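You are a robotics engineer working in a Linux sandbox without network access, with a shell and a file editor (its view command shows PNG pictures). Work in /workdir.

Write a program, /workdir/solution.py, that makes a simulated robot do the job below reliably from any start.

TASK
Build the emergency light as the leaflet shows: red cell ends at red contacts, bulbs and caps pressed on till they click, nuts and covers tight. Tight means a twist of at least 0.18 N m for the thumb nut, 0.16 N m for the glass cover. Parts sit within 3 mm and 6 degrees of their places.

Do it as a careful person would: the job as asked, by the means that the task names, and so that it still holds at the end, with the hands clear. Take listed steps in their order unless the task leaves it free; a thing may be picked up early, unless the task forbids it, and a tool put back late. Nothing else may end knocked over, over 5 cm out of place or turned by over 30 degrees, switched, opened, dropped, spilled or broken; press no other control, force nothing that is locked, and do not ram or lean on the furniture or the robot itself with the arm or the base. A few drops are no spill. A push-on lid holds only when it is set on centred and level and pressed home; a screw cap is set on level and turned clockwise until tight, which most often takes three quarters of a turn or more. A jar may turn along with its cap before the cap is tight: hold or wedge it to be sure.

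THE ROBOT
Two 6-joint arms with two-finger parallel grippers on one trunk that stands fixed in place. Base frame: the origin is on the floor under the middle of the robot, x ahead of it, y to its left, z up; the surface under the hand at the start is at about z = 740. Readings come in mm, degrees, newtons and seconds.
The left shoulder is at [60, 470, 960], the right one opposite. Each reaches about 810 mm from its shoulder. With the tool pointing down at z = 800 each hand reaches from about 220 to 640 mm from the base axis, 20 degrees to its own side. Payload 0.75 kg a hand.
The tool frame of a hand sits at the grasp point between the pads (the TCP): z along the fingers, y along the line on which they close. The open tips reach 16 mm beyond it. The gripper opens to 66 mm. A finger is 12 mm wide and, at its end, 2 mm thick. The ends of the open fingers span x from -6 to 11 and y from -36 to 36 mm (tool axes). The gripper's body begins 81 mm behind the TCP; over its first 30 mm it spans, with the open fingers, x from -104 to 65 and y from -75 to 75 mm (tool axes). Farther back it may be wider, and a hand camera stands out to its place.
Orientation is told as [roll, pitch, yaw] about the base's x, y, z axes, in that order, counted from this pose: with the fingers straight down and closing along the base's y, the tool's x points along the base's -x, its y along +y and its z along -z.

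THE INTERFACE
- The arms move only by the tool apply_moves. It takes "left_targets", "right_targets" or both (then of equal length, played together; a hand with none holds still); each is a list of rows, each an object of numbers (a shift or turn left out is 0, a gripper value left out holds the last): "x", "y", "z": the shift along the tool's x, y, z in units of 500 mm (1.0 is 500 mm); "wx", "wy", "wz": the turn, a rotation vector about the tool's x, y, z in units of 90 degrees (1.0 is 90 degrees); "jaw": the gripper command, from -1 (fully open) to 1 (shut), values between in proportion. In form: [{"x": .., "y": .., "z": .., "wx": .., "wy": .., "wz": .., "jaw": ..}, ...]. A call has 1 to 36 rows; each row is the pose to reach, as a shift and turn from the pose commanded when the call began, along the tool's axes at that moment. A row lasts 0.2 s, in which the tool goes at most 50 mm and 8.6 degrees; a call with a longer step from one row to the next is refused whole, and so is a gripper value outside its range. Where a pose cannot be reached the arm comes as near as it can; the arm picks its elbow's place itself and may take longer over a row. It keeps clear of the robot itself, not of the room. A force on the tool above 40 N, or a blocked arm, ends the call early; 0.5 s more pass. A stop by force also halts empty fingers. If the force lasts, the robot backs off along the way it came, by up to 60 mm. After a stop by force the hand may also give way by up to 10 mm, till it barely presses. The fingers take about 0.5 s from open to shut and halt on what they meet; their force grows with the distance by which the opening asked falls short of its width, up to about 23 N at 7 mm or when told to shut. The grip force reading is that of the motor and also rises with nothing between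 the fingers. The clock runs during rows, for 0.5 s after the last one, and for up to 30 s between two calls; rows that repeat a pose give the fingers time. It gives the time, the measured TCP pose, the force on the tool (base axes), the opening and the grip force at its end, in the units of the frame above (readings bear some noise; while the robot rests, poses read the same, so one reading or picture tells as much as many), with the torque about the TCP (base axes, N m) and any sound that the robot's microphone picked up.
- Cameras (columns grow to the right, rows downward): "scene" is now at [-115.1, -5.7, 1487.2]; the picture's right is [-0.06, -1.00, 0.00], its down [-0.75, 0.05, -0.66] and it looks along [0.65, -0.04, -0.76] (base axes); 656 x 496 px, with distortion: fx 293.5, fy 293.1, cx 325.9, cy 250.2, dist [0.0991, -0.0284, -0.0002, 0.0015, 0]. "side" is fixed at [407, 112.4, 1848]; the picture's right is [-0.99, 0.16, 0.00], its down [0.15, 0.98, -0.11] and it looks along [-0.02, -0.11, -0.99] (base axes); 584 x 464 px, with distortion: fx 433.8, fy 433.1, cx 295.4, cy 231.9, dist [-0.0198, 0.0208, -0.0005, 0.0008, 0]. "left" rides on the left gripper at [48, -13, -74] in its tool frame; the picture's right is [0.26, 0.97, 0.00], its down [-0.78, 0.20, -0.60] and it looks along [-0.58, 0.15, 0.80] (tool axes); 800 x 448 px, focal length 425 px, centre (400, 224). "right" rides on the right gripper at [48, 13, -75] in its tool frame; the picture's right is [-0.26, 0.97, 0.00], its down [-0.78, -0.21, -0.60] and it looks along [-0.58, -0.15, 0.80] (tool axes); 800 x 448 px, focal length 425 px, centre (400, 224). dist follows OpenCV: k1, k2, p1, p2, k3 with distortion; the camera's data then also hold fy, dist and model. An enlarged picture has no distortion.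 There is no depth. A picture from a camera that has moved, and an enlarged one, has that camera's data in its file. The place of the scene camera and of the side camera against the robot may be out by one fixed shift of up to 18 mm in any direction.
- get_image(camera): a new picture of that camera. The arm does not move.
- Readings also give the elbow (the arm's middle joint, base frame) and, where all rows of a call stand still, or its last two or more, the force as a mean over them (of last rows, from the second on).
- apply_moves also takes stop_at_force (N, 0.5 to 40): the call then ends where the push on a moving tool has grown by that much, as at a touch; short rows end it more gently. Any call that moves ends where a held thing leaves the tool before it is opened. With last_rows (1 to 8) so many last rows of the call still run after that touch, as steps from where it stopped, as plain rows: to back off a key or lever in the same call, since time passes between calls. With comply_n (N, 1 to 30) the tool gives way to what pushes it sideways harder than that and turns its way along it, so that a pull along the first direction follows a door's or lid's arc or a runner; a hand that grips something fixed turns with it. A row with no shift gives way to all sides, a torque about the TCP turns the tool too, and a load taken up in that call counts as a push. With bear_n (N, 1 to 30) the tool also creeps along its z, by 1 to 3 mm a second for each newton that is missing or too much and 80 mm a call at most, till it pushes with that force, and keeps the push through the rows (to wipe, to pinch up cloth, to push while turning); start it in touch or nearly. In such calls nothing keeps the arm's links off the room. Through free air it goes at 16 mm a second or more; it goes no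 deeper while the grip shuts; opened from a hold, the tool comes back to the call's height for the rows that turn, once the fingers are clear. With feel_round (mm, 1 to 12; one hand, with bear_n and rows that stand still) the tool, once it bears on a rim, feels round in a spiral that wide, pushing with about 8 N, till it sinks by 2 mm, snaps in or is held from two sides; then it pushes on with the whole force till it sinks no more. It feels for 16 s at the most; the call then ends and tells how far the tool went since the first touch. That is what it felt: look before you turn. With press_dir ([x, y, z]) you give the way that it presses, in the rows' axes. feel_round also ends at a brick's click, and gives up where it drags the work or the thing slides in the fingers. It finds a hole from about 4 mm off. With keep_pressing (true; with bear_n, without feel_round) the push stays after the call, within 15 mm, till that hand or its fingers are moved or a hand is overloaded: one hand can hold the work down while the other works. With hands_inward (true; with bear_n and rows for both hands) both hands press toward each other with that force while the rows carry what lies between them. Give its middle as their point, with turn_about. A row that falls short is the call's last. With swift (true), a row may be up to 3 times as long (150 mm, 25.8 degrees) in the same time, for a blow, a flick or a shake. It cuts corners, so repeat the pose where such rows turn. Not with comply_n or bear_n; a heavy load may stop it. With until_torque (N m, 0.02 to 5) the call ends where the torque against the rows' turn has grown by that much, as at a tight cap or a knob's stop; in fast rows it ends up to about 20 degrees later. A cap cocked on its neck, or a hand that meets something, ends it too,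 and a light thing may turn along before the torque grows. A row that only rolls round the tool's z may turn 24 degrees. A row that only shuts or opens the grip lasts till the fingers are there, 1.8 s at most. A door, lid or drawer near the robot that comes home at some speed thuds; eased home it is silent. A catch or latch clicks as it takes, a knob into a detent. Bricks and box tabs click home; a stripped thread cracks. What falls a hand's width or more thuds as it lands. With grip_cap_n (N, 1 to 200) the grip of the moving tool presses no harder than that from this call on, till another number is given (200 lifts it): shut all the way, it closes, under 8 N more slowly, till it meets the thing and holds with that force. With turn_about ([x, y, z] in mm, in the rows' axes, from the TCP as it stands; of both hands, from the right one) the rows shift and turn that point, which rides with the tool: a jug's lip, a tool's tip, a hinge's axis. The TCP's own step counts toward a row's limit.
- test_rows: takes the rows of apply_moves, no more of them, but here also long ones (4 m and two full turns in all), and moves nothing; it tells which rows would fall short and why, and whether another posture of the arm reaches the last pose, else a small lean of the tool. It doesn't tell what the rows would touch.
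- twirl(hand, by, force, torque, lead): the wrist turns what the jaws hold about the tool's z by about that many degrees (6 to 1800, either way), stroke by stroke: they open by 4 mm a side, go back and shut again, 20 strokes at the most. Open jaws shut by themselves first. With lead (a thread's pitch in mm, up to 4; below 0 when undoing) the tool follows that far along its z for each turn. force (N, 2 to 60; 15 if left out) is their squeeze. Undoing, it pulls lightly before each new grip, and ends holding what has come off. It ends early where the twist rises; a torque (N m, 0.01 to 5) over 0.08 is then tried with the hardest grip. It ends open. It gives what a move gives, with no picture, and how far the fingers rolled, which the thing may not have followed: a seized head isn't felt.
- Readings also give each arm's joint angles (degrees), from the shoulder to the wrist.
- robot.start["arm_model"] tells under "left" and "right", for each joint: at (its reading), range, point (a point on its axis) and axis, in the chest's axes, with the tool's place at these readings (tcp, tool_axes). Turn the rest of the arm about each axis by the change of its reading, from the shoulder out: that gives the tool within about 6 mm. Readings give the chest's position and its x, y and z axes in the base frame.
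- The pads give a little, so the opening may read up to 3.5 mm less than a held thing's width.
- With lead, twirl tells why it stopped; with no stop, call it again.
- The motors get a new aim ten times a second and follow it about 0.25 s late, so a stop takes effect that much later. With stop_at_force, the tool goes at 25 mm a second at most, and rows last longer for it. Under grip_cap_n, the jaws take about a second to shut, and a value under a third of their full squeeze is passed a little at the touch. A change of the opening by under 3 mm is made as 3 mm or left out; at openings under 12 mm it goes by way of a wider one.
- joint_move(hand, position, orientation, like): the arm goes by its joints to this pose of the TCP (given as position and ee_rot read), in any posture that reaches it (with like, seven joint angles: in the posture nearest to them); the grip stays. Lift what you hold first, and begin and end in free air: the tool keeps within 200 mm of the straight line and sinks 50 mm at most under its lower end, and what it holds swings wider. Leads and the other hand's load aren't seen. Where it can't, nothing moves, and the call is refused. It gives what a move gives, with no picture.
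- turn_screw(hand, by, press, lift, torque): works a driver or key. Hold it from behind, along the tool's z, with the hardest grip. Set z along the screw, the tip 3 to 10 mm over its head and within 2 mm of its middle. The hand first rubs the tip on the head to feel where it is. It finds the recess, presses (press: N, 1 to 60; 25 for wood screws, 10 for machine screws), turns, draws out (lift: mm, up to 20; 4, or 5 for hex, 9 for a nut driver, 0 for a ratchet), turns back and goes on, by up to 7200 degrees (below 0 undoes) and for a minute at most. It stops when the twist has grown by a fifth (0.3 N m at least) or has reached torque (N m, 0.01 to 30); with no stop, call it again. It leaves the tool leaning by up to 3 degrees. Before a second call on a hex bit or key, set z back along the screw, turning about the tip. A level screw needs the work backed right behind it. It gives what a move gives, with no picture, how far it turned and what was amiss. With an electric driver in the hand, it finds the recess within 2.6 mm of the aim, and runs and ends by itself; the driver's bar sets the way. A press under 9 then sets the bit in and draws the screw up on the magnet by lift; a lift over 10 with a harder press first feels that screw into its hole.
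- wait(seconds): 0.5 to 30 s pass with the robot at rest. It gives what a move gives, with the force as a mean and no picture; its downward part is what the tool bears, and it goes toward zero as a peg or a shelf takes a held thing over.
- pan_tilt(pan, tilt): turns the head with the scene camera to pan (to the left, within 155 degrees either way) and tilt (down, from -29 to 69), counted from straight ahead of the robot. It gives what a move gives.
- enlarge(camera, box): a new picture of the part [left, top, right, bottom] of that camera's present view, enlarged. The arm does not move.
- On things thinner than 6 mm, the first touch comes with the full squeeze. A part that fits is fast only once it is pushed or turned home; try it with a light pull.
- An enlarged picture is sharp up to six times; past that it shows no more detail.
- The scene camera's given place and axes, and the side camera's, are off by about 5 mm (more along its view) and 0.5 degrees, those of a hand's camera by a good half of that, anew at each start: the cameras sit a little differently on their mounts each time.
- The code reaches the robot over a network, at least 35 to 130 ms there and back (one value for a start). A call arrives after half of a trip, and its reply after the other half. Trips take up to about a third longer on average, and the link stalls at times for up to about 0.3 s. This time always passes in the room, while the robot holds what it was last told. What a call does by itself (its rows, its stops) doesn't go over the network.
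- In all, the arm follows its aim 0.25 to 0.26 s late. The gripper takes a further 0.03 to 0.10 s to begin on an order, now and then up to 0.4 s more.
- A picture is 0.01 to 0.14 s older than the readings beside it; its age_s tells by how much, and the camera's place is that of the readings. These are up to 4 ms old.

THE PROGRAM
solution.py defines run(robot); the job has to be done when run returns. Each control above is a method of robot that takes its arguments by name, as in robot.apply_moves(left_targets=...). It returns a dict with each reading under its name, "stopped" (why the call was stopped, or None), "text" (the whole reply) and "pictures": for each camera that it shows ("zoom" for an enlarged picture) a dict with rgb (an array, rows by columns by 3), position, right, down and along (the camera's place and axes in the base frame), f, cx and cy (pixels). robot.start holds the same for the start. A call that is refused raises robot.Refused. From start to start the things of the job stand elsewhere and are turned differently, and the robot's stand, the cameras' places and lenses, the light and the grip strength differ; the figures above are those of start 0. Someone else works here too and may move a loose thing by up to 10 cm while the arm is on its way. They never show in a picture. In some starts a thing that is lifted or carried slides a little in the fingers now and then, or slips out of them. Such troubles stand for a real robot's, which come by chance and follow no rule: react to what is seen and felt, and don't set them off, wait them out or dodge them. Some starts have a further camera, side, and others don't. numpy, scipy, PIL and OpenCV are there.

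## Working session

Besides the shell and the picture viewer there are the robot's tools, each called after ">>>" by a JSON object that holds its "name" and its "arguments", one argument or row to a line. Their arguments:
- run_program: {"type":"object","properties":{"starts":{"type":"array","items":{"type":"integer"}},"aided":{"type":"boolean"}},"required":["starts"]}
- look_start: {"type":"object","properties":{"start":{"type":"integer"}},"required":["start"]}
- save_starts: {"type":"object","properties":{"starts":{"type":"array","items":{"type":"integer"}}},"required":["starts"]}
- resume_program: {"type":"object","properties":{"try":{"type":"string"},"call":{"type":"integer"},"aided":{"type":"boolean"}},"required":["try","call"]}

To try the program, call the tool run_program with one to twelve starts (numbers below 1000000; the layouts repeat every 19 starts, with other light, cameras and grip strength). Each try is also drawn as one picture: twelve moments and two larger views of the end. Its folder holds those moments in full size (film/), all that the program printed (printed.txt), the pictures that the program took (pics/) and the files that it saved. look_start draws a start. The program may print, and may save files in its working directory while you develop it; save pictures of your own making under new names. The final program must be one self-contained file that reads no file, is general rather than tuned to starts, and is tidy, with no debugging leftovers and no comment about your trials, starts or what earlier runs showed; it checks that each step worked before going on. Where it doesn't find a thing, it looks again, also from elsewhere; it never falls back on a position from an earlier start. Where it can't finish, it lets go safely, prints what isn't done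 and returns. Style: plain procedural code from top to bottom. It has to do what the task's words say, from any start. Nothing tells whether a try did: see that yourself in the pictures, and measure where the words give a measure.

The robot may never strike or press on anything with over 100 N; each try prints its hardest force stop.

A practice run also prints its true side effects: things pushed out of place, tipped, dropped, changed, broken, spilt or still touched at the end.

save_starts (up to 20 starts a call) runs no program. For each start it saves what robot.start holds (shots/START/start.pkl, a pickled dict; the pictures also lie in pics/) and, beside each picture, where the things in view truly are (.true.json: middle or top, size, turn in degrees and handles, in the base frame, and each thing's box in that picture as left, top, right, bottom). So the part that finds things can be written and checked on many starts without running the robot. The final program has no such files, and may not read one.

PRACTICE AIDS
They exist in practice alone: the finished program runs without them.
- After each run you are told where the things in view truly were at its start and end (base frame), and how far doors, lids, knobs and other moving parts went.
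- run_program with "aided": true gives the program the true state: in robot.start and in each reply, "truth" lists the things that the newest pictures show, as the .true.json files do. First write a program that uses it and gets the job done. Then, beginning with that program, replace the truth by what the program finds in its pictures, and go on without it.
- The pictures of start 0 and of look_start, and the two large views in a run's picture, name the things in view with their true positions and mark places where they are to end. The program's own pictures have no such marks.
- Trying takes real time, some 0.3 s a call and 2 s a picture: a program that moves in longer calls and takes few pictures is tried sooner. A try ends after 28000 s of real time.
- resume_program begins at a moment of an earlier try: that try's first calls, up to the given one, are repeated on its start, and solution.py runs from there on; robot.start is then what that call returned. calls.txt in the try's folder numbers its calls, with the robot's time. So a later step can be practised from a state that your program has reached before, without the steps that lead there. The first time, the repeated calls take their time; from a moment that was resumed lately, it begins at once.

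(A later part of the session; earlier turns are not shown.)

```bash
cd /workdir; cat dev/p3_*.py dev/p4_*.py
```

```text
# ---------------------------------------------------------------- the things of the job, in mm

FLOOR_Z, WALL_Z, STUD_X, LAMP_X, PEG_Y, PLATE_Z, BLOCK_Z = 12.6, 44.0, 130.0, 62.0, 16.0, 4.0, 19.9
CELL_X = (-86.0, -53.0, -20.0, 13.0)
POCKETS = {'surge module': (83.0, 28.0, 11.6, 14.6), 'mains terminal': (83.0, -26.0, 11.6, 18.6), 'charger module': (46.0, 0.0, 9.6, 35.6)}
ALONG_X = frame(turn(y=90), (0, 0, 9))


def housing_shape():
    solids = [box(FLOOR, 0, 0, 4.5, FLOOR_Z, 111, 56)]
    for s in (-1, 1):
        solids += [box(ORANGE, 0, 58 * s, 4, WALL_Z, 115, 2), box(ORANGE, 113 * s, 0, 4, WALL_Z, 2, 60),
                   box(ORANGE, 122.5 * s, 0, 30.5, WALL_Z, 7.5, 12), tube(ORANGE, STUD_X * s, 0, 30.5, WALL_Z, 12),
                   tube(STEEL, STUD_X * s, 0, WALL_Z, 59.8, 3)]
        for i, x in enumerate(CELL_X):
            solids.append(box(RED if (s > 0) == (i % 2 == 0) else BLACK, x, 36.27 * s, FLOOR_Z, FLOOR_Z + 14.4, 7.56, 2.65))
            solids += [box(BLACK, x + side, 22 * s, FLOOR_Z, FLOOR_Z + 8.7, 1.25, 2.7) for side in (-10.9, 10.9)]
        for x, y, a, b in POCKETS.values():
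            solids += [box(BLACK, x + (a + 0.87) * s, y, FLOOR_Z, FLOOR_Z + 4.05, 0.87, b + 1.73),
                       box(BLACK, x, y + (b + 0.87) * s, FLOOR_Z, FLOOR_Z + 4.05, a + 1.73, 0.87)]
    return solids


def plate_shape():
    solids = [box(ORANGE, 0, 0, 0, PLATE_Z, 115, 60), box(ORANGE, 0, 0, PLATE_Z, BLOCK_Z, 12, 28), box(RED, 0, -42.2, PLATE_Z, PLATE_Z + 0.1, 15, 6)]
    for s in (-1, 1):
        solids += [box(ORANGE, 120.6 * s, 0, 0, PLATE_Z, 5.6, 12), tube(ORANGE, STUD_X * s, 0, 0, PLATE_Z, 12, 4),
                   box(ORANGE, 128.1 * s, 7.9, 0, PLATE_Z, 1.9, 4.1), box(ORANGE, 128.1 * s, -7.9, 0, PLATE_Z, 1.9, 4.1),
                   tube(ORANGE, LAMP_X * s, 0, PLATE_Z, 13.7, 24, 21.3), tube(STEEL, LAMP_X * s, 0, 13.7, 13.8, 24, 21.3),
                   tube(WHITE, LAMP_X * s, 0, PLATE_Z, 11, 6), tube(STEEL, 0, PEG_Y * s, BLOCK_Z, 25.6, 3.4),
                   tube(GREEN if s > 0 else RED, 0, PEG_Y * s, BLOCK_Z, BLOCK_Z + 0.1, 10.4)]
    return solids


def part(solids, half, height, keys, count, fold, model=np.eye(4), rough=None):
    """Half sizes and height as it stands, telling materials, how many there are, and after how many degrees it looks the same."""
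    return dict(solids=np.array(solids, float), rough=np.array(rough or solids, float), half=half, height=height, keys=keys, count=count, fold=fold, model=model)


KINDS = {
    'housing': part(housing_shape(), (142, 60), 44, [ORANGE, FLOOR], 1, 360),
    'front plate': part(plate_shape(), (142, 60), 20, [ORANGE], 1, 360),
    'cell': part([tube(TABLE, 0, 0, -32.4, -32.3, 8.9), tube(GREEN, 0, 0, -32.3, 20.6, 9), tube(RED, 0, 0, 20.6, 32.3, 9)],
                 (32.5, 9), 18, [GREEN], 4, 360, ALONG_X),
    'charger module': part([box(BLACK, 0, 0, 0, 27.3, 8.95, 34.95)], (9, 35), 28, [BLACK], 1, 180),
    'surge module': part([box(BLUE, 0, 0, 0, 23.5, 10.8, 13.75)], (11, 14), 24, [BLUE], 1, 180),
    'mains terminal': part([box(WHITE, 0, 0, 0, 17.9, 10.9, 17.9)] + [tube(BRASS, x, y, 17.9, 18.6, 3.2) for x in (-5, 5) for y in (-11, 0, 11)],
                           (11, 18), 18, [WHITE], 1, 180),
    'thumb nut': part([tube(BRASS, 0, 0, 13, 23.5, 12.55, 3.7), tube(BLACK, 0, 0, 13, 23.4, 3.7), tube(BRASS, 0, 0, 2.5, 13, 7.3), tube(BRASS, 0, 0, 0, 2.5, 8.9)],
                      (12.8, 12.8), 24, [BRASS], 2, 0),
    'green cap': part([tube(GREEN, 0, 0, z0, z1, radius) for z0, z1, radius in
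                       ((0, 11.7, 7.8), (11.7, 13.5, 7.1), (13.5, 15.1, 5.9), (15.1, 16.1, 4.4), (16.1, 16.8, 2.5))], (7.8, 7.8), 17, [GREEN], 1, 0),
    'red cap': part([tube(RED, 0, 0, 0, 11.8, 9.5), tube(RED, 0, 0, 11.8, 14.8, 7.5)], (9.5, 9.5), 15, [RED], 1, 0),
    'bulb': part([tube(WHITE, 0, 0, 0, 25.8, 14.85), tube(YELLOW, 0, 0, 25.8, 25.9, 8.25)], (15, 15), 26, [WHITE, YELLOW], 2, 0),
    'reflector': part([tube(MIRROR, 0, 0, 0, 33.9, 20.8, 19.9), tube(SHADE, 0, 0, 0, 33.9, 19.9, 18.95), tube(STEEL, 0, 0, 33.9, 34, 20.8, 18.95),
                       tube(SHADE, 0, 0, 0, 1, 18.95, 16.8)],
                      (20.5, 20.5), 34, [SHADE, BLACK], 2, 0, rough=[tube(TABLE, 0, 0, 0, 33.9, 19.4), tube(SHADE, 0, 0, 33.9, 34, 19.4)]),
    'glass cover': part([tube(BLACK, 0, 0, 0, 20, 28.0), tube(BLACK, 0, 0, 20, 39.9, 28.4), tube(GLASS, 0, 0, 39.9, 40, 23.9)],
                        (28.5, 28.5), 40, [BLACK, GLASS], 2, 0)}

# A finger as two convex pieces: the blade and the knuckle, with y counted from its gripping face.
FINGER = (np.array([(x, y, 16) for x in (-3.3, 8.5) for y in (0, 2)] + [(x, y, -55) for x in (-16.5, 26) for y in (0.5, 27)], float),
          np.array([(23, 3, -38.5), (23, 15, -38.5), (34, 3, -58), (34, 48, -58), (-10, 3, -55), (-10, 34, -55)], float))


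def finger_outlines(view, T, gap):
    return [cv2.convexHull(project(view, carry(T, (piece + (0, gap / 2, 0)) * (1, s, 1))).astype(np.float32))[:, 0]
            for piece in FINGER for s in (-1, 1)]


# ---------------------------------------------------------------- finding things

PLATFORM_X, PLATFORM_Z, STAND_Z = 172.0, 833.0, 12.0


def plan_view(views, low, high):
    """The views of one camera as one picture that looks straight down, with a pixel for each millimetre of the table."""
    eye = views[0]['T'][:3, 3]
    T, f = frame(np.diag([1.0, -1.0, -1.0]), eye), eye[2] - TABLE_Z
    nearest = max(low[0], eye[0] + (PLATFORM_X + 3 - eye[0]) * f / max(eye[2] - PLATFORM_Z, 1) if eye[0] < PLATFORM_X else PLATFORM_X)
    x, y = np.meshgrid(np.arange(int(min(nearest, high[0] - 40)), int(high[0])), np.arange(int(high[1]), int(low[1]), -1))
    ground = np.stack([x, y, np.full(x.shape, TABLE_Z)], -1)
    rgb, seen = np.zeros(x.shape + (3,), np.uint8), np.zeros(x.shape, bool)
    gain = np.median([view['gain'] for view in views], 0)
    for view in views:
        clear = np.ones(view['rgb'].shape[:2], np.uint8)
        for hull in view['blind']:
            cv2.fillConvexPoly(clear, hull.astype(np.int32), 0)
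        pixels = project(view, ground).astype(np.float32)
        inside = cv2.remap(cv2.erode(clear, np.ones((9, 9)), borderValue=0), pixels, None, cv2.INTER_NEAREST) > 0
        rgb[inside & ~seen] = sample(cv2.blur(view['rgb'], (2, 2) if view['f'] > 1.8 * f else (1, 1)), pixels)[inside & ~seen]
        seen |= inside
    plan = make_view(rgb, T, f, (eye[0] - x[0, 0], y[0, 0] - eye[1]), gain=gain)
    return dict(plan, seen=seen, rough=True)


def likeness(plan, materials):
    """From 0 to 1 for each pixel: how much it looks like one of the materials."""
    best = 0
    for tint in plan['tints'][list(materials)].reshape(-1, 3):
        off = cv2.transform((plan['tint'] - tint) ** 2, np.float32([[1 / 0.4 ** 2, 1 / 0.22 ** 2, 1 / 0.22 ** 2]]))
        best = np.maximum(best, 1 / (1 + off * off / 4))
    return best * plan['seen']


def bare_table(plan):
    """The pixels that show the table top, in light or in shade."""
    off = plan['tint'] - plan['tints'][TABLE, 0]
    return plan['seen'] & (off[..., 0] > -0.75) & (off[..., 0] < 0.35) & (np.abs(off[..., 1]) < 0.2) & (np.abs(off[..., 2]) < 0.15)


def table_top(plan):
    """The pixels within the table's edges, as far as they show."""
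    bare = cv2.morphologyEx(bare_table(plan).astype(np.uint8), cv2.MORPH_OPEN, np.ones((21, 21)), borderValue=0)
    return cv2.fillConvexPoly(np.zeros_like(bare), cv2.convexHull(cv2.findNonZero(bare)), 1) > 0 if bare.any() else bare > 0


def body(thing, rough=False):
    kind = KINDS[thing['kind']]
    return kind['rough' if rough else 'solids'], thing['pose'] @ kind['model']


def reach_of(thing):
    return float(np.hypot(*KINDS[thing['kind']]['half'])) if KINDS[thing['kind']]['fold'] else KINDS[thing['kind']]['half'][0]


def neighbours(thing, things):
    """The shapes of the things that are near enough to hide this one or to lie behind it."""
    return [body(other) for other in things if other is not thing
            and np.linalg.norm(other['pose'][:2, 3] - thing['pose'][:2, 3]) < reach_of(other) + reach_of(thing) + 45]


def refit(views, thing, things, spread, reaches, **options):
    """Fits a thing to the views; gives its pose and the share of its edges that were found."""
    T, quality, _ = fit(views, *body(thing, 'rough' in views[0]), neighbours(thing, things), spread, reaches, **options)
    return T @ inverse(KINDS[thing['kind']]['model']), quality


def covered(plan, things):
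    """The pixels that the things take up."""
    mask = np.zeros(plan['seen'].shape, np.uint8)
    for thing in things:
        (a, b), height = KINDS[thing['kind']]['half'], KINDS[thing['kind']]['height']
        hulls = [[(x, y, z) for x in (-a, a) for y in (-b, b) for z in (0, height)]]
        if a > 100:
            hulls = [[(x, y, z) for x in (-c, c) for y in (-d, d) for z in (0, height)] for c, d in ((115, 60), (142, 12))]
        elif not KINDS[thing['kind']]['fold']:
            hulls = [[(a * np.cos(t), a * np.sin(t), z) for t in np.arange(0, 6.3, 0.5) for z in (0, height)]]
        for hull in hulls:
            cv2.fillConvexPoly(mask, cv2.convexHull(project(plan, carry(thing['pose'], hull)).round().astype(np.int32)), 1)
    return mask > 0


def detect(plan, name, known, foot=None):
    """Candidates of one kind in a plan view, best first: patches of its colours whose edges fit its shape."""
    kind = KINDS[name]
    narrow, wide, large = min(kind['half']), max(kind['half']), max(kind['half']) > 100
    bare = bare_table(plan)
    own = likeness(plan, kind['keys']) * (table_top(plan) & ~bare) * (cv2.dilate(covered(plan, known).astype(np.uint8), np.ones((3, 3))) == 0)
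    spot = min(0.55 * narrow + 0.15 * wide, 35)
    density, surround = (cv2.GaussianBlur(own.astype(np.float32), (0, 0), width, borderType=cv2.BORDER_CONSTANT) for width in (spot, min(2.5 * spot, 80)))
    table = cv2.blur(bare.astype(np.float32), (int(2.6 * wide + 30),) * 2)
    promise = (density - 0.8 * surround) * np.minimum(table + 0.1, 0.6)
    peaks = (promise >= cv2.dilate(promise, np.ones((int(1.5 * narrow) | 1,) * 2))) & (density > 0.15) & (table > 0.12)
    rows, columns = np.nonzero(peaks)
    order = np.argsort(-promise[peaks])[:3 if large else kind['count'] + 5]
    foot = foot or TABLE_Z + {'front plate': STAND_Z, 'cell': 2}.get(name, 0)
    found = []
    for pixel in np.c_[columns, rows][order]:
        x, y, _ = on_level(plan, pixel, foot + (1.0 if name == 'reflector' else 0.6) * kind['height'])
        guesses = [dict(kind=name, pose=level(x, y, foot, yaw)) for yaw in np.arange(0, kind['fold'] or 1, 10 if large else 15)]
        others = neighbours(guesses[0], known)
        tries = [shift_search(plan, *body(guess, True), others, *((72, 6.0, 140) if large else (12 + 0.25 * wide, 2.0, 70))) for guess in guesses]
        fits = []
        for _, T in sorted(tries, key=lambda t: -t[0])[:4 if large else 3]:
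            thing = dict(kind=name, pose=T @ inverse(kind['model']))
            thing['pose'], thing['score'] = refit([plan], thing, known, (30, 30, 30, 0.3, 0.3, 8) if large else (9, 9, 0.5, 0.3, 0.3, 8),
                                                  (10, 7, 5, 3) if large else (4, 3), spacing=4.0 if large else 2.5)
            fits.append(thing)
        found.append(max(fits, key=lambda thing: thing['score']))
    return sorted(found, key=lambda thing: -thing['score'])


def overlap(thing, other):
    """Whether two things would stand in each other."""
    for a, b in ((thing, other), (other, thing)):
        inside = np.abs(carry(inverse(b['pose']), a['pose'][:3, 3])[:2]) - KINDS[b['kind']]['half']
        if inside.max() < 0.6 * min(KINDS[a['kind']]['half']) and not (min(KINDS[b['kind']]['half']) > 50 and inside[0] > -25):
            return True
    return False


def standing(thing):
    """A candidate's score, less a share for each time that a hand has looked for it there in vain."""
    return thing['score'] - 0.2 * sum(miss['kind'] == thing['kind'] and overlap(miss, thing) for miss in world['misses'])


def recognise(plan, names, known):
    """The things of these kinds that a plan view shows besides the known ones: the surest are taken first."""
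    found = []
    for group in [['front plate'], ['housing'], ['glass cover', 'cell', 'bulb', 'mains terminal', 'surge module'],
                  ['charger module', 'thumb nut', 'green cap', 'red cap', 'reflector']]:
        wanted = [name for name in group if name in names and sum(thing['kind'] == name for thing in known) < KINDS[name]['count']]
        candidates = [thing for name in wanted for thing in detect(plan, name, known + found)]
        for thing in sorted(candidates, key=standing, reverse=True):
            room = KINDS[thing['kind']]['count'] - sum(other['kind'] == thing['kind'] for other in known + found)
            if room > 0 and thing['score'] > 0.5 and not any(overlap(thing, other) for other in known + found):
                found.append(thing)
    return found


def scene_views():
    """Enlarged pictures of the scene camera that together cover the table."""
    camera = world['scene']
    corners = carry(inverse(camera_pose(camera)), [(x, y, TABLE_Z) for x in (175, 500, 830) for y in (-620, 0, 720)])
    lens = np.array([[camera['f'], 0, camera['cx']], [0, camera['f'], camera['cy']], [0, 0, 1]])
    pixels = cv2.projectPoints(corners, np.zeros(3), np.zeros(3), lens, np.array(camera.get('dist', np.zeros(5))))[0][:, 0]
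    size = np.array(camera['rgb'].shape[1::-1])
    low, high = np.maximum(pixels.min(0), 0), np.minimum(pixels.max(0), size)
    tiles = np.ceil((high - low) / (0.72 * camera['f'])).astype(int)
    views = []
    for tile in np.ndindex(*tiles):
        corner = low + (high - low) * tile / tiles
        area = np.r_[np.maximum(corner - 3, 0), np.minimum(corner + (high - low) / tiles + 3, size)]
        picture = ask('enlarge', camera='scene', box=area.tolist())['pictures']['zoom']
        views.append(make_view(picture['rgb'], shifted(camera_pose(picture), world['scene_shift']), picture['f'], (picture['cx'] - 0.5, picture['cy'] - 0.5)))
    return views


def hand_view(hand):
    picture = ask('get_image', camera=hand)['pictures'][hand]
    view = make_view(picture['rgb'], tool(hand) @ camera_mount(hand), picture['f'], (picture['cx'] - 0.5, picture['cy'] - 0.5))
    view['blind'] = finger_outlines(view, tool(hand), opening(hand))
    return view
```

```bash
cd /workdir; cat dev/p5_*.py dev/p6_*.py
```

```text
# ---------------------------------------------------------------- room to move

def things_of(name):
    return [thing for thing in world['things'] if thing['kind'] == name]


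def loose(name):
    """The things of a kind that may be taken next: one that has missed its seat goes first."""
    things = [thing for thing in things_of(name) if 'seat' not in thing]
    return [thing for thing in things if 'astray' in thing] or things


def built():
    """The housing and all that sits in it."""
    return [thing for thing in world['things'] if 'seat' in thing]


def map_room(plan):
    """Notes the heights of what stands on the table besides the things of the job: low racks, the sloping leaflet and steep boxes."""
    taken = cv2.dilate(covered(plan, world['things']).astype(np.uint8), np.ones((15, 15))) > 0
    other = cv2.morphologyEx((~bare_table(plan) & ~taken).astype(np.uint8), cv2.MORPH_OPEN, np.ones((5, 5)))
    stand = covered(plan, [world['stand']])
    tall = cv2.morphologyEx(other * ~stand, cv2.MORPH_OPEN, np.ones((75, 75)))
    tall[:, :max(int(project(plan, (500, 0, TABLE_Z))[0]), 0)] = 0
    tall = cv2.dilate(tall, np.ones((17, 17)))
    _, labels, sizes, _ = cv2.connectedComponentsWithStats(tall)
    slopes = cv2.dilate(np.where(sizes[:, cv2.CC_STAT_HEIGHT] > 300, 1.4, 6.0)[labels] * tall, np.ones((101, 1)))
    world['room'] = dict(plan=plan, low=np.where(stand, 12.0, 1.5) * other, high=np.minimum(slopes.cumsum(1), 300),
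                         tall=tall > 0, bare=(other + tall == 0) & ~taken, table=bare_table(plan))


def pixels_at(plan, points):
    """The rows and columns of a plan view that show the points."""
    pixels = np.clip(project(plan, points).round().astype(int), 0, np.array(plan['seen'].shape[::-1]) - 1)
    return tuple(pixels.T[::-1])


def room_height(points):
    """How high the room is built up under the points; a tall thing counts where the scene camera has it in line with the point."""
    room = world['room']
    under = pixels_at(room['plan'], points * (1, 1, 0) + TABLE_Z * UP)
    heights = np.maximum(room['low'][under], room['high'][under] * room['tall'][pixels_at(room['plan'], points)])
    return np.where(points[:, 0] < PLATFORM_X + 4, PLATFORM_Z, TABLE_Z + heights)


def distance_to(solids, T, points):
    """About how far the nearest of the points is from the solids."""
    local = carry(inverse(T), points)[:, None]
    dx, dy, z = np.abs(local[..., 0] - solids[:, 1]), np.abs(local[..., 1] - solids[:, 2]), local[..., 2]
    radius, a, b = np.hypot(dx, dy), solids[:, 5], solids[:, 6]
    flat = np.where(solids[:, 0], np.maximum(radius - a, np.where(b > 0, b - radius, -99)), np.maximum(dx - a, dy - b))
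    return np.maximum(flat, np.maximum(solids[:, 3] - z, z - solids[:, 4])).min()


def clearance(points, ignore=()):
    """How far the points stay from everything on the table, up to 30 mm."""
    least = min((points[:, 2] - room_height(points)).min(), 30)
    for thing in world['things']:
        if not any(thing is other for other in ignore):
            offset = points - thing['pose'][:3, 3]
            near = (np.hypot(offset[:, 0], offset[:, 1]) < reach_of(thing) + 30) & (offset[:, 2] < KINDS[thing['kind']]['height'] + 50)
            if near.any():
                least = min(least, distance_to(*body(thing), points[near]))
    return least


def finger_skin(gap):
    """Points on the two fingers, in the tool frame."""
    back = np.array([0, 4, 9, 14, 20, 27, 35, 45, 57, 71.0])
    return np.array([((-3.4 - 0.19 * b) * (1 - u) + (8.5 + 0.25 * b) * u, s * (gap / 2 + v * (2 + 0.35 * b)), 16 - b)
                     for b in back for u in (0, 0.5, 1) for v in (0, 1) for s in (-1, 1)])


# The rail of the fingers, the camera, the block behind the hand and the wrist.
BODY_SKIN = np.array([(x, y, z) for xs, ys, zs in (((-22, 22), np.linspace(-76, 76, 9), (-64, -92)), ((38, 52, 66), (-27, 0, 27), (-70, -97)),
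                                                   ((-55, -82, -110), (-28, 0, 28), (-101, -140)), ((-38, 38), (-38, 38), (-130, -190)))
                      for x in xs for y in ys for z in zs], float)


def hand_clearance(T, gap, ignore=()):
    """The room round the fingers; the body of the hand has to have 6 mm more."""
    return min(clearance(carry(T, finger_skin(gap)), ignore), clearance(carry(T, BODY_SKIN)) - 6)


def way_clearance(hand, poses):
    """The least room that the hand and what it holds have on the way through the poses."""
    stops = [joints(hand)] + [joints_for(hand, T) for T in poses]
    held, least = arms[hand]['held'], 30
    for first, last in zip(stops, stops[1:]):
        count = rows_needed(hand, first, last, 25) + 1
        for i in range(1, count + 1):
            T = true_pose(hand, first + (last - first) * i / count)
            least = min(least, hand_clearance(T, opening(hand), [held]))
            if held:
                least = min(least, clearance(carry(T @ arms[hand]['grip'], foot_of(held)), [held]))
    return least


def foot_of(thing):
    """Points round the foot of a thing, in its own frame."""
    kind = KINDS[thing['kind']]
    a, b = kind['half']
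    if not kind['fold']:
        return np.array([(a * np.cos(t), a * np.sin(t), 0) for t in np.linspace(0, 2 * np.pi, 13)] + [(0, 0, 0)])
    points = np.array([(x, y, 0) for x in np.linspace(-a, a, int(a / 5) + 2) for y in np.linspace(-b, b, int(b / 5) + 2)])
    return points[(np.abs(points[:, 0]) < 118) | (np.abs(points[:, 1]) < 15)]


def within_reach(hand, T):
    """The pose, or the nearest one towards the shoulder that the hand can reach."""
    inward = (SHOULDER[hand] - T[:3, 3]) * (1, 1, 0)
    poses = (shifted(T, inward / np.linalg.norm(inward) * step) for step in range(0, 200, 5))
    return next((pose for pose in poses if reachable(hand, pose)), T)


def go(hand, T, gap=None):
    """Brings the hand through free air to a pose: directly, or else higher and nearer to the robot."""
    start = tool(hand)
    middle = true_pose(hand, (joints(hand) + joints_for(hand, T)) / 2)
    detours = [[]] + [[shifted(pose, (min(-back, 0) * (pose[0, 3] > 400), 0, rise)) for pose in poses]
                      for rise, back in ((35, 0), (70, 0), (70, 70), (120, 130)) for poses in ([middle], [start, T], [start, middle, T])]
    best, route = -np.inf, [T]
    for detour in detours:
        poses = [within_reach(hand, pose) for pose in detour] + [T]
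        room = way_clearance(hand, poses)
        if room > best + 3:
            best, route = room, poses
        if best > 14:
            break
    note('route', len(route), best) if len(route) > 1 or best < 14 else None
    for pose in route:
        travel(hand, pose, gap)


def park(hand):
    """Moves a hand out of the other's way and out of the scene camera's view."""
    T = frame(attitude(30 * SIDE[hand]), (270, 700 * SIDE[hand], 960))
    if np.linalg.norm(tool(hand)[:3, 3] - T[:3, 3]) > 40:
        (go if 'room' in world else travel)(hand, T)


def make_way(hand):
    park(HANDS[1 - HANDS.index(hand)])


# ---------------------------------------------------------------- trimming the arms and cameras

TRIM_SPREAD = np.array([1, 1, 1, 3, 3, 3, 5, 5, 5, 3, 3, 3, 0.4, 0.4, 0.4])


def attitude(yaw, tilt=0.0, lean=0.0):
    """Fingers down, then leant about the tool's x, tilted about its y and turned about the vertical."""
    return turn(z=yaw) @ turn(y=tilt) @ turn(x=lean) @ FINGERS_DOWN


def look_pose(hand, point, R, distance):
    """The pose in which the hand's camera has the point just above the middle of its picture."""
    mount = camera_mount(hand)
    return frame(R, point - R @ (mount[:3, :3] @ (0, -0.12 * distance, distance) + mount[:3, 3]))


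def varied_looks(hand, points, count):
    """Poses that look at the points with the joints as different as can be."""
    poses = [look_pose(hand, point, attitude(yaw, tilt, lean), distance) for point in points for yaw in range(-180, 180, 30)
             for tilt in (-20, 0, 25) for lean in (-25, 0, 25) for distance in (215, 290)]
    poses = [T for T in poses if T[2, 3] > 865 and T[0, 3] > 260 and reachable(hand, T) and hand_clearance(T, 66) > 20]
    if not poses:
        return []
    angles = np.array([joints_for(hand, T) for T in poses]) / (20, 30, 40, 25, 25, 70)
    chosen = [np.linalg.norm(angles - angles.mean(0), axis=1).argmin()]
    while len(chosen) < count:
        chosen.append(np.linalg.norm(angles[:, None] - angles[chosen], axis=2).min(1).argmax())
    return [poses[i] for i in chosen[:1] + sorted(chosen[1:], key=lambda i: angles[i, 5])]


def sight(view, thing, doubt):
    """Fits a large thing freely to one view in which it may be off by so many pixels; gives pose, share of edges and weights."""
    solids, T = body(thing)
    tries = [shift_search(view, solids, nudged(T, (0, 0, 0, 0, 0, yaw)), (), doubt, doubt / 18) for yaw in (-4, 0, 4)]
    T, quality, firmness = fit([view], solids, max(tries, key=lambda t: t[0])[1], (), (30, 30, 30, 6, 6, 6), (16, 12, 8, 5, 3, 3))
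    spread = np.linalg.inv(firmness + 1e-4 * np.eye(6)) + np.diag([0.6] * 3 + [0.2] * 3) ** 2
    return T, quality, np.linalg.cholesky(np.linalg.inv(spread)).T


def solve_trims(sightings, landmarks, guesses):
    """Sets the trims of both arms and the places of the landmarks so that all sightings agree; gives each one's misfit."""
    def unpack(values):
        trims = dict(zip(HANDS, values[:30].reshape(2, 15) * TRIM_SPREAD))
        common = np.r_[values[30:32] * 12, 0, 0, 0, values[32]]
        return trims, [nudged(T, common + (4 * x, 4 * y, 0, 0, 0, yaw)) for T, (x, y, yaw) in zip(guesses, values[33:].reshape(-1, 3))]

    def misfit(values):
        trims, poses = unpack(values)
        return np.concatenate([weights @ gap_between(true_pose(hand, q, trims[hand]) @ camera_mount(hand, trims[hand]) @ seen, poses[number])
                               for hand, q, number, seen, weights in sightings] + [values])
    result = least_squares(misfit, np.zeros(33 + 3 * len(landmarks)), loss='soft_l1', f_scale=2.5, xtol=1e-4)
    trims, poses = unpack(result.x)
    for hand in HANDS:
        arms[hand]['trim'] = trims[hand]
    for thing, T in zip(landmarks, poses):
        thing['pose'] = T
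    return np.linalg.norm(result.fun[:6 * len(sightings)].reshape(-1, 6), axis=1)


def calibrate():
    """Each hand looks at the housing and the plate from many sides; that tells where its fingers and camera truly are."""
    landmarks = things_of('housing') + things_of('front plate')
    guesses, sightings = [thing['pose'] for thing in landmarks], []
    for hand in HANDS:
        points = [thing['pose'][:3, 3] + (0, 50 * SIDE[hand], 15) for thing in landmarks]
        for T in varied_looks(hand, points, 9):
            try:
                go(hand, T)
            except Trouble:
                continue
            view = hand_view(hand)
            known = sum(sighting[0] == hand for sighting in sightings)
            for number, thing in enumerate(landmarks):
                seen, quality, weights = sight(view, thing, 120 if known < 2 else 60)
                note('sight', hand, number, quality, gap_between(seen, thing['pose']))
                if quality > 0.6:
                    sightings.append((hand, joints(hand), number, inverse(view['T']) @ seen, weights))
            if sightings:
                misfits = solve_trims(sightings, landmarks, guesses)
        park(hand)
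    if min(sum(sighting[0] == hand for sighting in sightings) for hand in HANDS) < 5:
        raise Trouble('the hands have not seen the housing and the plate well enough')
    note('misfits', misfits, [arms[hand]['trim'] for hand in HANDS])
    solve_trims([sighting for sighting, misfit in zip(sightings, misfits) if misfit < 8], landmarks, guesses)


def table_plan(views):
    return plan_view(views, (170, -560), (860, 700))


def trim_all():
    """Finds the housing and the plate, and trims the arms and the scene camera by them."""
    for hand in HANDS:
        park(hand)
    plan = table_plan(scene_views())
    world['things'] = recognise(plan, ['housing', 'front plate'], [])
    if len(world['things']) < 2:
        raise Trouble('the housing or the front plate is not in sight')
    world['stand'] = dict(things_of('front plate')[0])
    map_room(plan)
    seen = [thing['pose'][:3, 3] for thing in world['things']]
    for thing in world['things']:
        thing['pose'] = levelled(thing['pose'], TABLE_Z + STAND_Z * (thing['kind'] == 'front plate'))
    calibrate()
    world['scene_shift'] = np.mean([thing['pose'][:3, 3] - place for thing, place in zip(world['things'], seen)], 0)
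    world['stand'] = dict(things_of('front plate')[0])
    things_of('housing')[0]['seat'] = np.eye(4)


def get_bearings():
    """Trims the robot; if that fails, it turns its head and looks again."""
    for pan in (12, -12):
        try:
            return trim_all()
        except Trouble as trouble:
            print(f'Trying again: {trouble}.')
            ask('pan_tilt', pan=pan, tilt=48)
            world['scene'] = ask('get_image', camera='scene')['pictures']['scene']
    trim_all()


# ---------------------------------------------------------------- keeping track of the things

def levelled(T, z=None):
    return level(T[0, 3], T[1, 3], T[2, 3] if z is None else z, heading(T))


def forget(thing):
    world['things'] = [other for other in world['things'] if other is not thing]


def support():
    """The housing, or the plate once it covers the housing."""
    return [thing for thing in things_of('housing') + things_of('front plate') if 'seat' in thing][-1]


def move_work(pose):
    """Notes a new pose of the support, and of all that goes with it."""
    T = pose @ inverse(support()['seat'])
    for thing in built():
        thing['pose'] = T @ thing['seat']


def find_work(view, pivot, yaws, doubt):
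    """Searches a view for the support, turned about a point and shifted by up to so many pixels; gives its pose and the share of edges."""
    base, start, tries, fits = support(), support()['pose'], [], []
    for yaw in yaws:
        move_work(frame(turn(z=yaw), pivot) @ frame(p=-pivot) @ start)
        tries.append(shift_search(view, *body(base), neighbours(base, built()), doubt, doubt / 18, 140))
    for _, pose in sorted(tries, key=lambda found: -found[0])[:3]:
        move_work(pose)
        fits.append(refit([view], base, built(), (6, 6, 2, 0.6, 0.6, 3), (10, 7, 5, 3)))
    move_work(start)
    return max(fits, key=lambda found: found[1])


def gone(plan, thing):
    """Whether a plan view shows bare table where a thing was."""
    column, row = project(plan, thing['pose'][:3, 3]).astype(int)
    return 0 <= row < plan['seen'].shape[0] and 0 <= column < plan['seen'].shape[1] and bare_table(plan)[row, column]


def survey():
    """Looks the table over with the scene camera, and notes anew where the things are."""
    for hand in HANDS:
        park(hand)
    plan, base = table_plan(scene_views()), support()
    _, quality = refit([plan], base, built(), (3, 3, 3, 0.3, 0.3, 1), (4, 3))
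    note('survey work', quality)
    if quality < 0.6:
        pose, better = max((find_work(plan, base['pose'][:3, 3], range(-60, 61, 5), doubt) for doubt in (45, 110)), key=lambda found: found[1])
        note('refound', better, gap_between(pose, base['pose']))
        if better > max(quality + 0.1, 0.5):
            move_work(levelled(pose, TABLE_Z + base['seat'][2, 3]))
    earlier = [thing for thing in world['things'] if 'seat' not in thing and 'astray' not in thing]
    known = [thing for thing in world['things'] if 'seat' in thing or 'astray' in thing]
    world['things'] = known + recognise(plan, KINDS, known)
    for thing in earlier:
        if not gone(plan, thing) and len(things_of(thing['kind'])) < KINDS[thing['kind']]['count']:
            if not any(overlap(thing, other) for other in world['things'] if 'seat' not in other):
                world['things'].append(thing)
    map_room(plan)
    note('survey', [(thing['kind'][:3] + thing['kind'][-3:], thing['pose'][:2, 3].round(), thing.get('score', 0)) for thing in world['things'] if 'seat' not in thing])


def search(name):
    """Looks for a thing with the hands' cameras: first where the scene camera sees no bare table, then all over it."""
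    room = world['room']
    unexplained = cv2.blur((~room['bare'] & ~room['tall']).astype(np.float32), (160, 160))
    points = [np.array((x, y, TABLE_Z)) for x in (280, 460, 640) for y in (-380, -190, 0, 190, 380, 570)]
    for point in sorted(points, key=lambda point: -unexplained[pixels_at(room['plan'], point)]):
        hand = min(HANDS, key=lambda hand: np.linalg.norm(point - SHOULDER[hand]))
        make_way(hand)
        for T in varied_looks(hand, [point], 2):
            go(hand, T, 66)
            world['things'] += recognise(plan_view([hand_view(hand)], point[:2] - 190, point[:2] + 190), KINDS, world['things'])
            note('search', point, len(world['things']))
            if loose(name):
                return
    raise Trouble(f'no {name} is in sight')
```

```bash
cd /workdir; cat dev/p7_*.py
```

```text
# ---------------------------------------------------------------- choosing grips and ways

ORDER = ('cell', 'surge module', 'mains terminal', 'charger module', 'front plate', 'thumb nut',
         'green cap', 'red cap', 'bulb', 'reflector', 'glass cover')
PAD = np.array([2.5, 0.0, 11.0])
GRIP_HEIGHT = {'cell': 9, 'charger module': 16, 'surge module': 14, 'mains terminal': 12, 'thumb nut': 11,
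               'green cap': 9, 'red cap': 9, 'bulb': 18, 'reflector': 24, 'glass cover': 16, 'front plate': 11, 'housing': 35}
PITCH = {'thumb nut': 1.0, 'glass cover': 2.0}
CLICKING = ('green cap', 'red cap', 'bulb')
LIFT = 42.0


def seats(name):
    """The places of a kind of thing, in the housing's frame."""
    if name == 'cell':
        return [level(x, 0, FLOOR_Z - 1.2, 90 if i % 2 == 0 else -90) for i, x in enumerate(CELL_X)]
    if name in POCKETS:
        return [level(*POCKETS[name][:2], FLOOR_Z)]
    if name in ('green cap', 'red cap'):
        return [level(0, PEG_Y if name == 'green cap' else -PEG_Y, WALL_Z + BLOCK_Z)]
    if name == 'front plate':
        return [level(0, 0, WALL_Z)]
    return [level((STUD_X if name == 'thumb nut' else LAMP_X) * side, 0, WALL_Z + PLATE_Z) for side in (-1, 1)]


def free_seats(name):
    filled = [thing['seat'][:3, 3] for thing in built() if thing['kind'] == name]
    return [seat for seat in seats(name) if all(np.linalg.norm(seat[:3, 3] - place) > 5 for place in filled)]


def seat_pose(seat, height=0.0):
    return shifted(things_of('housing')[0]['pose'] @ seat, height * UP)


def grips(name, upright=False):
    """The ways to hold a kind of thing, the most upright first: each with its cost, its width and the tool's pose on the thing."""
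    kind = KINDS[name]
    widths = {'front plate': (24, 99), 'housing': (99, 4)}.get(name, [2 * half for half in kind['half']])
    places = [(x, y) for x in (0, -35, 35, -70, 70) for y in (-58, 58)] if name == 'housing' else [(0, 0)]
    for tilt in [0] if upright else sorted(range(-48, 49, 8), key=abs):
        for x, y in places:
            for yaw in (0, 180, 90, 270) if kind['fold'] else (0,):
                width, R, pad = widths[yaw % 180 == 0], attitude(yaw, tilt), PAD * (not upright, 1, 1)
                if width < 60:
                    yield dict(cost=(tilt / 20) ** 2 + abs(tilt) / 40 + abs(x) / 100, width=width,
                               pose=frame(R, (x, y, GRIP_HEIGHT[name] + 0.04 * abs(tilt)) - R @ pad))


def turned(T, yaws):
    return [T @ level(0, 0, 0, yaw) for yaw in yaws]


def alike(name, T):
    """The poses in which a thing looks as it does in this one."""
    return turned(T, range(0, 360, KINDS[name]['fold'] or 15))


def hover_over(T, name):
    """Where the hand looks at a thing before it takes it: with the fingertips clear of its top, and both its ends in view."""
    back, aside = KINDS[name]['height'] - GRIP_HEIGHT[name] + 28, np.clip(max(KINDS[name]['half']) - 20, 0, 15)
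    return shifted(T, (UP - T[:3, 2]) / (1 - T[2, 2]) * back + T[:3, 0] * (aside, aside, 0))


def strain(hand, T, heavy=False):
    """A cost for the posture, which is endless out of reach.

    A stretched arm or a straight wrist moves badly, the more so under load. A pose in which a step has failed is shunned too.
    """
    if not reachable(hand, T):
        return np.inf
    q = joints_for(hand, T)
    straight = max((70 if heavy else 52) - q[2], 0) / 9
    stretch = max(q[1] - 60, 0) / 6 + straight + max(straight - 0.5, 0) ** 2
    near_trunk = max(150 - carry(T, (-110, 0, -120))[0], 0) / 30
    tried = sum(np.linalg.norm(T[:2, 3] - other[:2, 3]) < 25 and np.sum(T[:3, :3] * other[:3, :3]) > 2.9 for other in world['failed'])
    return stretch + abs(q[3]) / 60 + max(q[4] - 105, 28 - q[4], 0) / 12 + (q[5] / 150) ** 2 + near_trunk + tried


def best_stance(hand, thing, options):
    """The cheapest of options = [(cost, tool pose, gap)] that the hand can reach, with room for it there and above."""
    best = (np.inf, None, None)
    for cost, T, gap in sorted(((cost + strain(hand, T, reach_of(thing) > 100), T, gap) for cost, T, gap in options), key=lambda option: option[0]):
        if cost >= best[0]:
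            break
        above = [shifted(T, LIFT * UP), hover_over(T, thing['kind'])]
        cost += max(strain(hand, pose) for pose in above) / 10
        if cost < best[0]:
            room = min(hand_clearance(pose, gap, [thing]) for pose in [T, shifted(T, 0.4 * LIFT * UP)] + above)
            if room > 0.8 and cost + max(8 - room, 0) / 4 < best[0]:
                best = (cost + max(8 - room, 0) / 4, T, gap)
    return best


def penned(thing):
    """Whether something else than bare table lies beside a thing, as when a cell is between the pegs of its rack."""
    room, across = world['room'], KINDS[thing['kind']]['half'][1] + 12
    return room['table'][pixels_at(room['plan'], carry(thing['pose'], [(x, y, 0) for x in (-8, 0, 8) for y in (-across, across)]))].mean() < 0.4


def pick_stance(hand, thing, grip):
    """The fingers may close on an oblong thing askew; they then turn it straight, if it is free to turn."""
    if not KINDS[thing['kind']]['fold']:
        return best_stance(hand, thing, [(0, T @ grip['pose'], min(grip['width'] + 14, 66)) for T in alike(thing['kind'], thing['pose'])])
    most = {'cell': 50, 'charger module': 40, 'front plate': 0, 'housing': 0}.get(thing['kind'], 20)
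    skews, weight, options = range(-most, most + 1, 10), 1 + 3 * penned(thing), []
    for skew, T in zip(skews, turned(thing['pose'], skews)):
        gaps = (gap for gap in np.arange(grip['width'] + 12, 67, 4)
                if not skew or distance_to(*body(thing), carry(T @ grip['pose'], finger_skin(gap))) > 4.5)
        options += [(weight * (abs(skew) / 8 + (skew / 30) ** 2), T @ grip['pose'], gap) for gap in islice(gaps, 1)]
    return best_stance(hand, thing, options)


def place_stance(hand, thing, grip, goals):
    return best_stance(hand, thing, [(0, T @ grip['pose'], min(grip['width'] + 7, 66)) for T in goals])


def cheapest(plans):
    return min(plans, key=lambda plan: plan['cost'], default=dict(cost=np.inf))


def plan_carry(hand, thing, goals, upright=False):
    """The best way for one hand to take a thing and put it in one of the goal poses; its cost is endless if there is none."""
    best = dict(cost=np.inf)
    for grip in grips(thing['kind'], upright):
        if best['cost'] <= grip['cost']:
            continue
        place_cost, place, _ = place_stance(hand, thing, grip, goals)
        if grip['cost'] + place_cost < best['cost']:
            pick_cost, pick, gap = pick_stance(hand, thing, grip)
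            if grip['cost'] + place_cost + pick_cost < best['cost']:
                best = dict(cost=grip['cost'] + place_cost + pick_cost, hand=hand, thing=thing, width=grip['width'], grip=grip['pose'],
                            pick=pick, gap=gap, goal=place @ inverse(grip['pose']))
    return best


def least_cost(name, stance, upright=False):
    """The lowest cost of a stance over all grips."""
    best = np.inf
    for grip in grips(name, upright):
        if grip['cost'] < best:
            best = min(best, grip['cost'] + stance(grip)[0])
    return best


def seat_costs(name, goals):
    """How well each hand reaches the best of the goal poses."""
    thing = loose(name)[0]
    return {hand: least_cost(name, lambda grip: place_stance(hand, thing, grip, goals), name in PITCH) for hand in HANDS}


def free_spots(thing, giver, taker):
    """Places on the bare table with room round them, those that both hands reach most easily first."""
    room = world['room']
    free = room['bare'] & ~covered(room['plan'], [other for other in world['things'] if other is not thing])
    spots = np.array([(x, y, TABLE_Z) for x in range(240, 600, 10) for y in range(-500, 600, 10)])
    spare = cv2.distanceTransform(free.astype(np.uint8), cv2.DIST_L2, 3)[pixels_at(room['plan'], spots)] - reach_of(thing)
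    far = [np.linalg.norm((spots - SHOULDER[hand])[:, :2], axis=1) for hand in (giver, taker)]
    cost = (np.maximum(far[0] - 520, 0) / 60) ** 2 + (np.maximum(far[1] - 510, 0) / (25 if thing['kind'] in PITCH else 50)) ** 2
    cost += np.maximum(30 - spare, 0) / 15 + np.maximum(300 - spots[:, 0], 0) / 40 + np.linalg.norm(spots - thing['pose'][:3, 3], axis=1) / 2000
    chosen = []
    for spot in spots[spare > 4][np.argsort(cost[spare > 4])]:
        if len(chosen) < 10 and all(np.linalg.norm(spot - other) > 35 for other in chosen):
            chosen.append(spot)
    return chosen


def plan_relay(name, goals):
    """The best way to set a thing down at a spot from which a hand can take it to one of the goals."""
    places = seat_costs(name, goals)
    picks = [(least_cost(name, lambda grip: pick_stance(hand, thing, grip)), hand, thing) for hand in HANDS for thing in loose(name)]
    pairs = sorted(((cost + places[taker], giver, taker, thing) for cost, giver, thing in picks for taker in HANDS), key=lambda pair: pair[0])
    best = dict(cost=np.inf)
    for least, giver, taker, thing in pairs:
        for spot in free_spots(thing, giver, taker):
            if best['cost'] <= least + 2.5:
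                break
            for pose in turned(frame(p=spot), range(0, KINDS[name]['fold'] or 1, 30)):
                onward = plan_carry(taker, dict(thing, pose=pose), goals, name in PITCH)['cost']
                if onward < best['cost']:
                    plan = plan_carry(giver, thing, alike(name, pose))
                    best = cheapest([best, dict(plan, cost=plan['cost'] + onward)])
    return dict(best, cost=best['cost'] + 3, relay=True)


def overreach(hand, points):
    """By how many steps of 30 mm the points lie beyond the easy reach of the upright hand."""
    return np.maximum(np.linalg.norm((points - SHOULDER[hand])[..., :2], axis=-1) - 548, 0) / 30


def awkwardness(name, shifts):
    """For each shift of the housing: how badly the hands would then reach the free seats, the next ones above all."""
    total = 0
    for rank, kind in enumerate(ORDER[ORDER.index(name):]):
        weight = (2 if rank == 0 else 1) * (0.25 if ORDER.index(name) <= ORDER.index('thumb nut') < ORDER.index(kind) else 1)
        fetch = [min([(overreach(hand, thing['pose'][:3, 3]) / 2) ** 2 for thing in loose(kind)] + [2]) for hand in HANDS]
        for seat in free_seats(kind):
            over = np.array([overreach(hand, seat_pose(seat)[:3, 3] + shifts) for hand in HANDS])
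            total += weight * (((over.T / 2) ** 2 + fetch).min(1) + (kind in PITCH or kind in CLICKING) * 1.5 * over.min(0) ** 2)
    return total


def overhang(thing):
    """How far a thing has to be drawn away from the robot before it can rise past the edge of its platform."""
    return max(PLATFORM_X + 8 - carry(thing['pose'], foot_of(thing))[:, 0].min(), 0)


def slides_freely(shift):
    """Whether the housing has room all along a shift, and leaves room to lift the plate."""
    rim = np.array([(x, y) for x in np.linspace(-115, 115, 24) for y in (-60, 60)] + [(x, y) for x in (-115, 115) for y in np.linspace(-60, 60, 13)]
                   + [(x, y) for x in (-142, -128, 128, 142) for y in (-12, 0, 12)])
    length = np.linalg.norm(shift)
    ways = [(shift * share, min(0.2 * length * share - 5, 7)) for share in np.linspace(1, 0, int(length / 12) + 2)[1:-1]]
    ends = [(shift, 7)] + [(shift - (overhang(plate), 0, 0), 5) for plate in loose('front plate')]
    return all(clearance(carry(seat_pose(np.eye(4)), [(x, y, z) for x, y in rim + margin * np.sign(rim) for z in (5, 14)]) + way, built()) > 4
               for way, margin in ends + ways)


def plan_shift(name, worth):
    """The best way to slide the housing towards the hands, if it gains that much."""
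    base = support()
    shifts = np.array([(x, y, 0) for x in range(-160, 41, 10) for y in range(-240, 241, 10) if np.hypot(x, y) > 35])
    costs = awkwardness(name, shifts) + np.linalg.norm(shifts, axis=1) / 100
    for i in np.argsort(costs)[:np.sum(costs < awkwardness(name, np.zeros((1, 3))) - worth)]:
        if slides_freely(shifts[i]):
            pulling = [hand for hand in HANDS if (SHOULDER[hand] - base['pose'][:3, 3]) @ shifts[i] > 0]
            plan = cheapest(plan_carry(hand, base, [shifted(base['pose'], shifts[i])]) for hand in pulling)
            if plan['cost'] < 14:
                return plan
    return dict(cost=np.inf)


def fingertip(R):
    """The point of the fingertips that bears on a top when the tool is turned like this."""
    return np.array([2.6 - np.clip(42 * R[2, 0], -5.9, 5.9), 0, 16])


def top_of(kind):
    return min(kind['solids'][:, 4].max(), kind['height'] + 1)


def plan_touch(thing, gap):
    """The hand and the pose in which its fingertips stand on a thing's top, as upright as can be."""
    kind = KINDS[thing['kind']]
    top, yaws = thing['pose'][:3, 3] + top_of(kind) * UP, range(0, 360, 90 if kind['fold'] else 15)
    attitudes = [(tilt, attitude(heading(thing['pose']) + yaw, tilt)) for tilt in range(-40, 41, 8) for yaw in yaws]
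    options = [(abs(tilt) / 10, frame(R, top - R @ fingertip(R)), gap) for tilt, R in attitudes]
    stances = [(*best_stance(hand, thing, options), hand) for hand in HANDS]
    _, T, _, hand = min(stances, key=lambda stance: stance[0] + np.linalg.norm(tool(stance[3])[:3, 3] - top) / 800)
    if T is None:
        raise Trouble(f"no hand reaches the top of the {thing['kind']}")
    return hand, T
```

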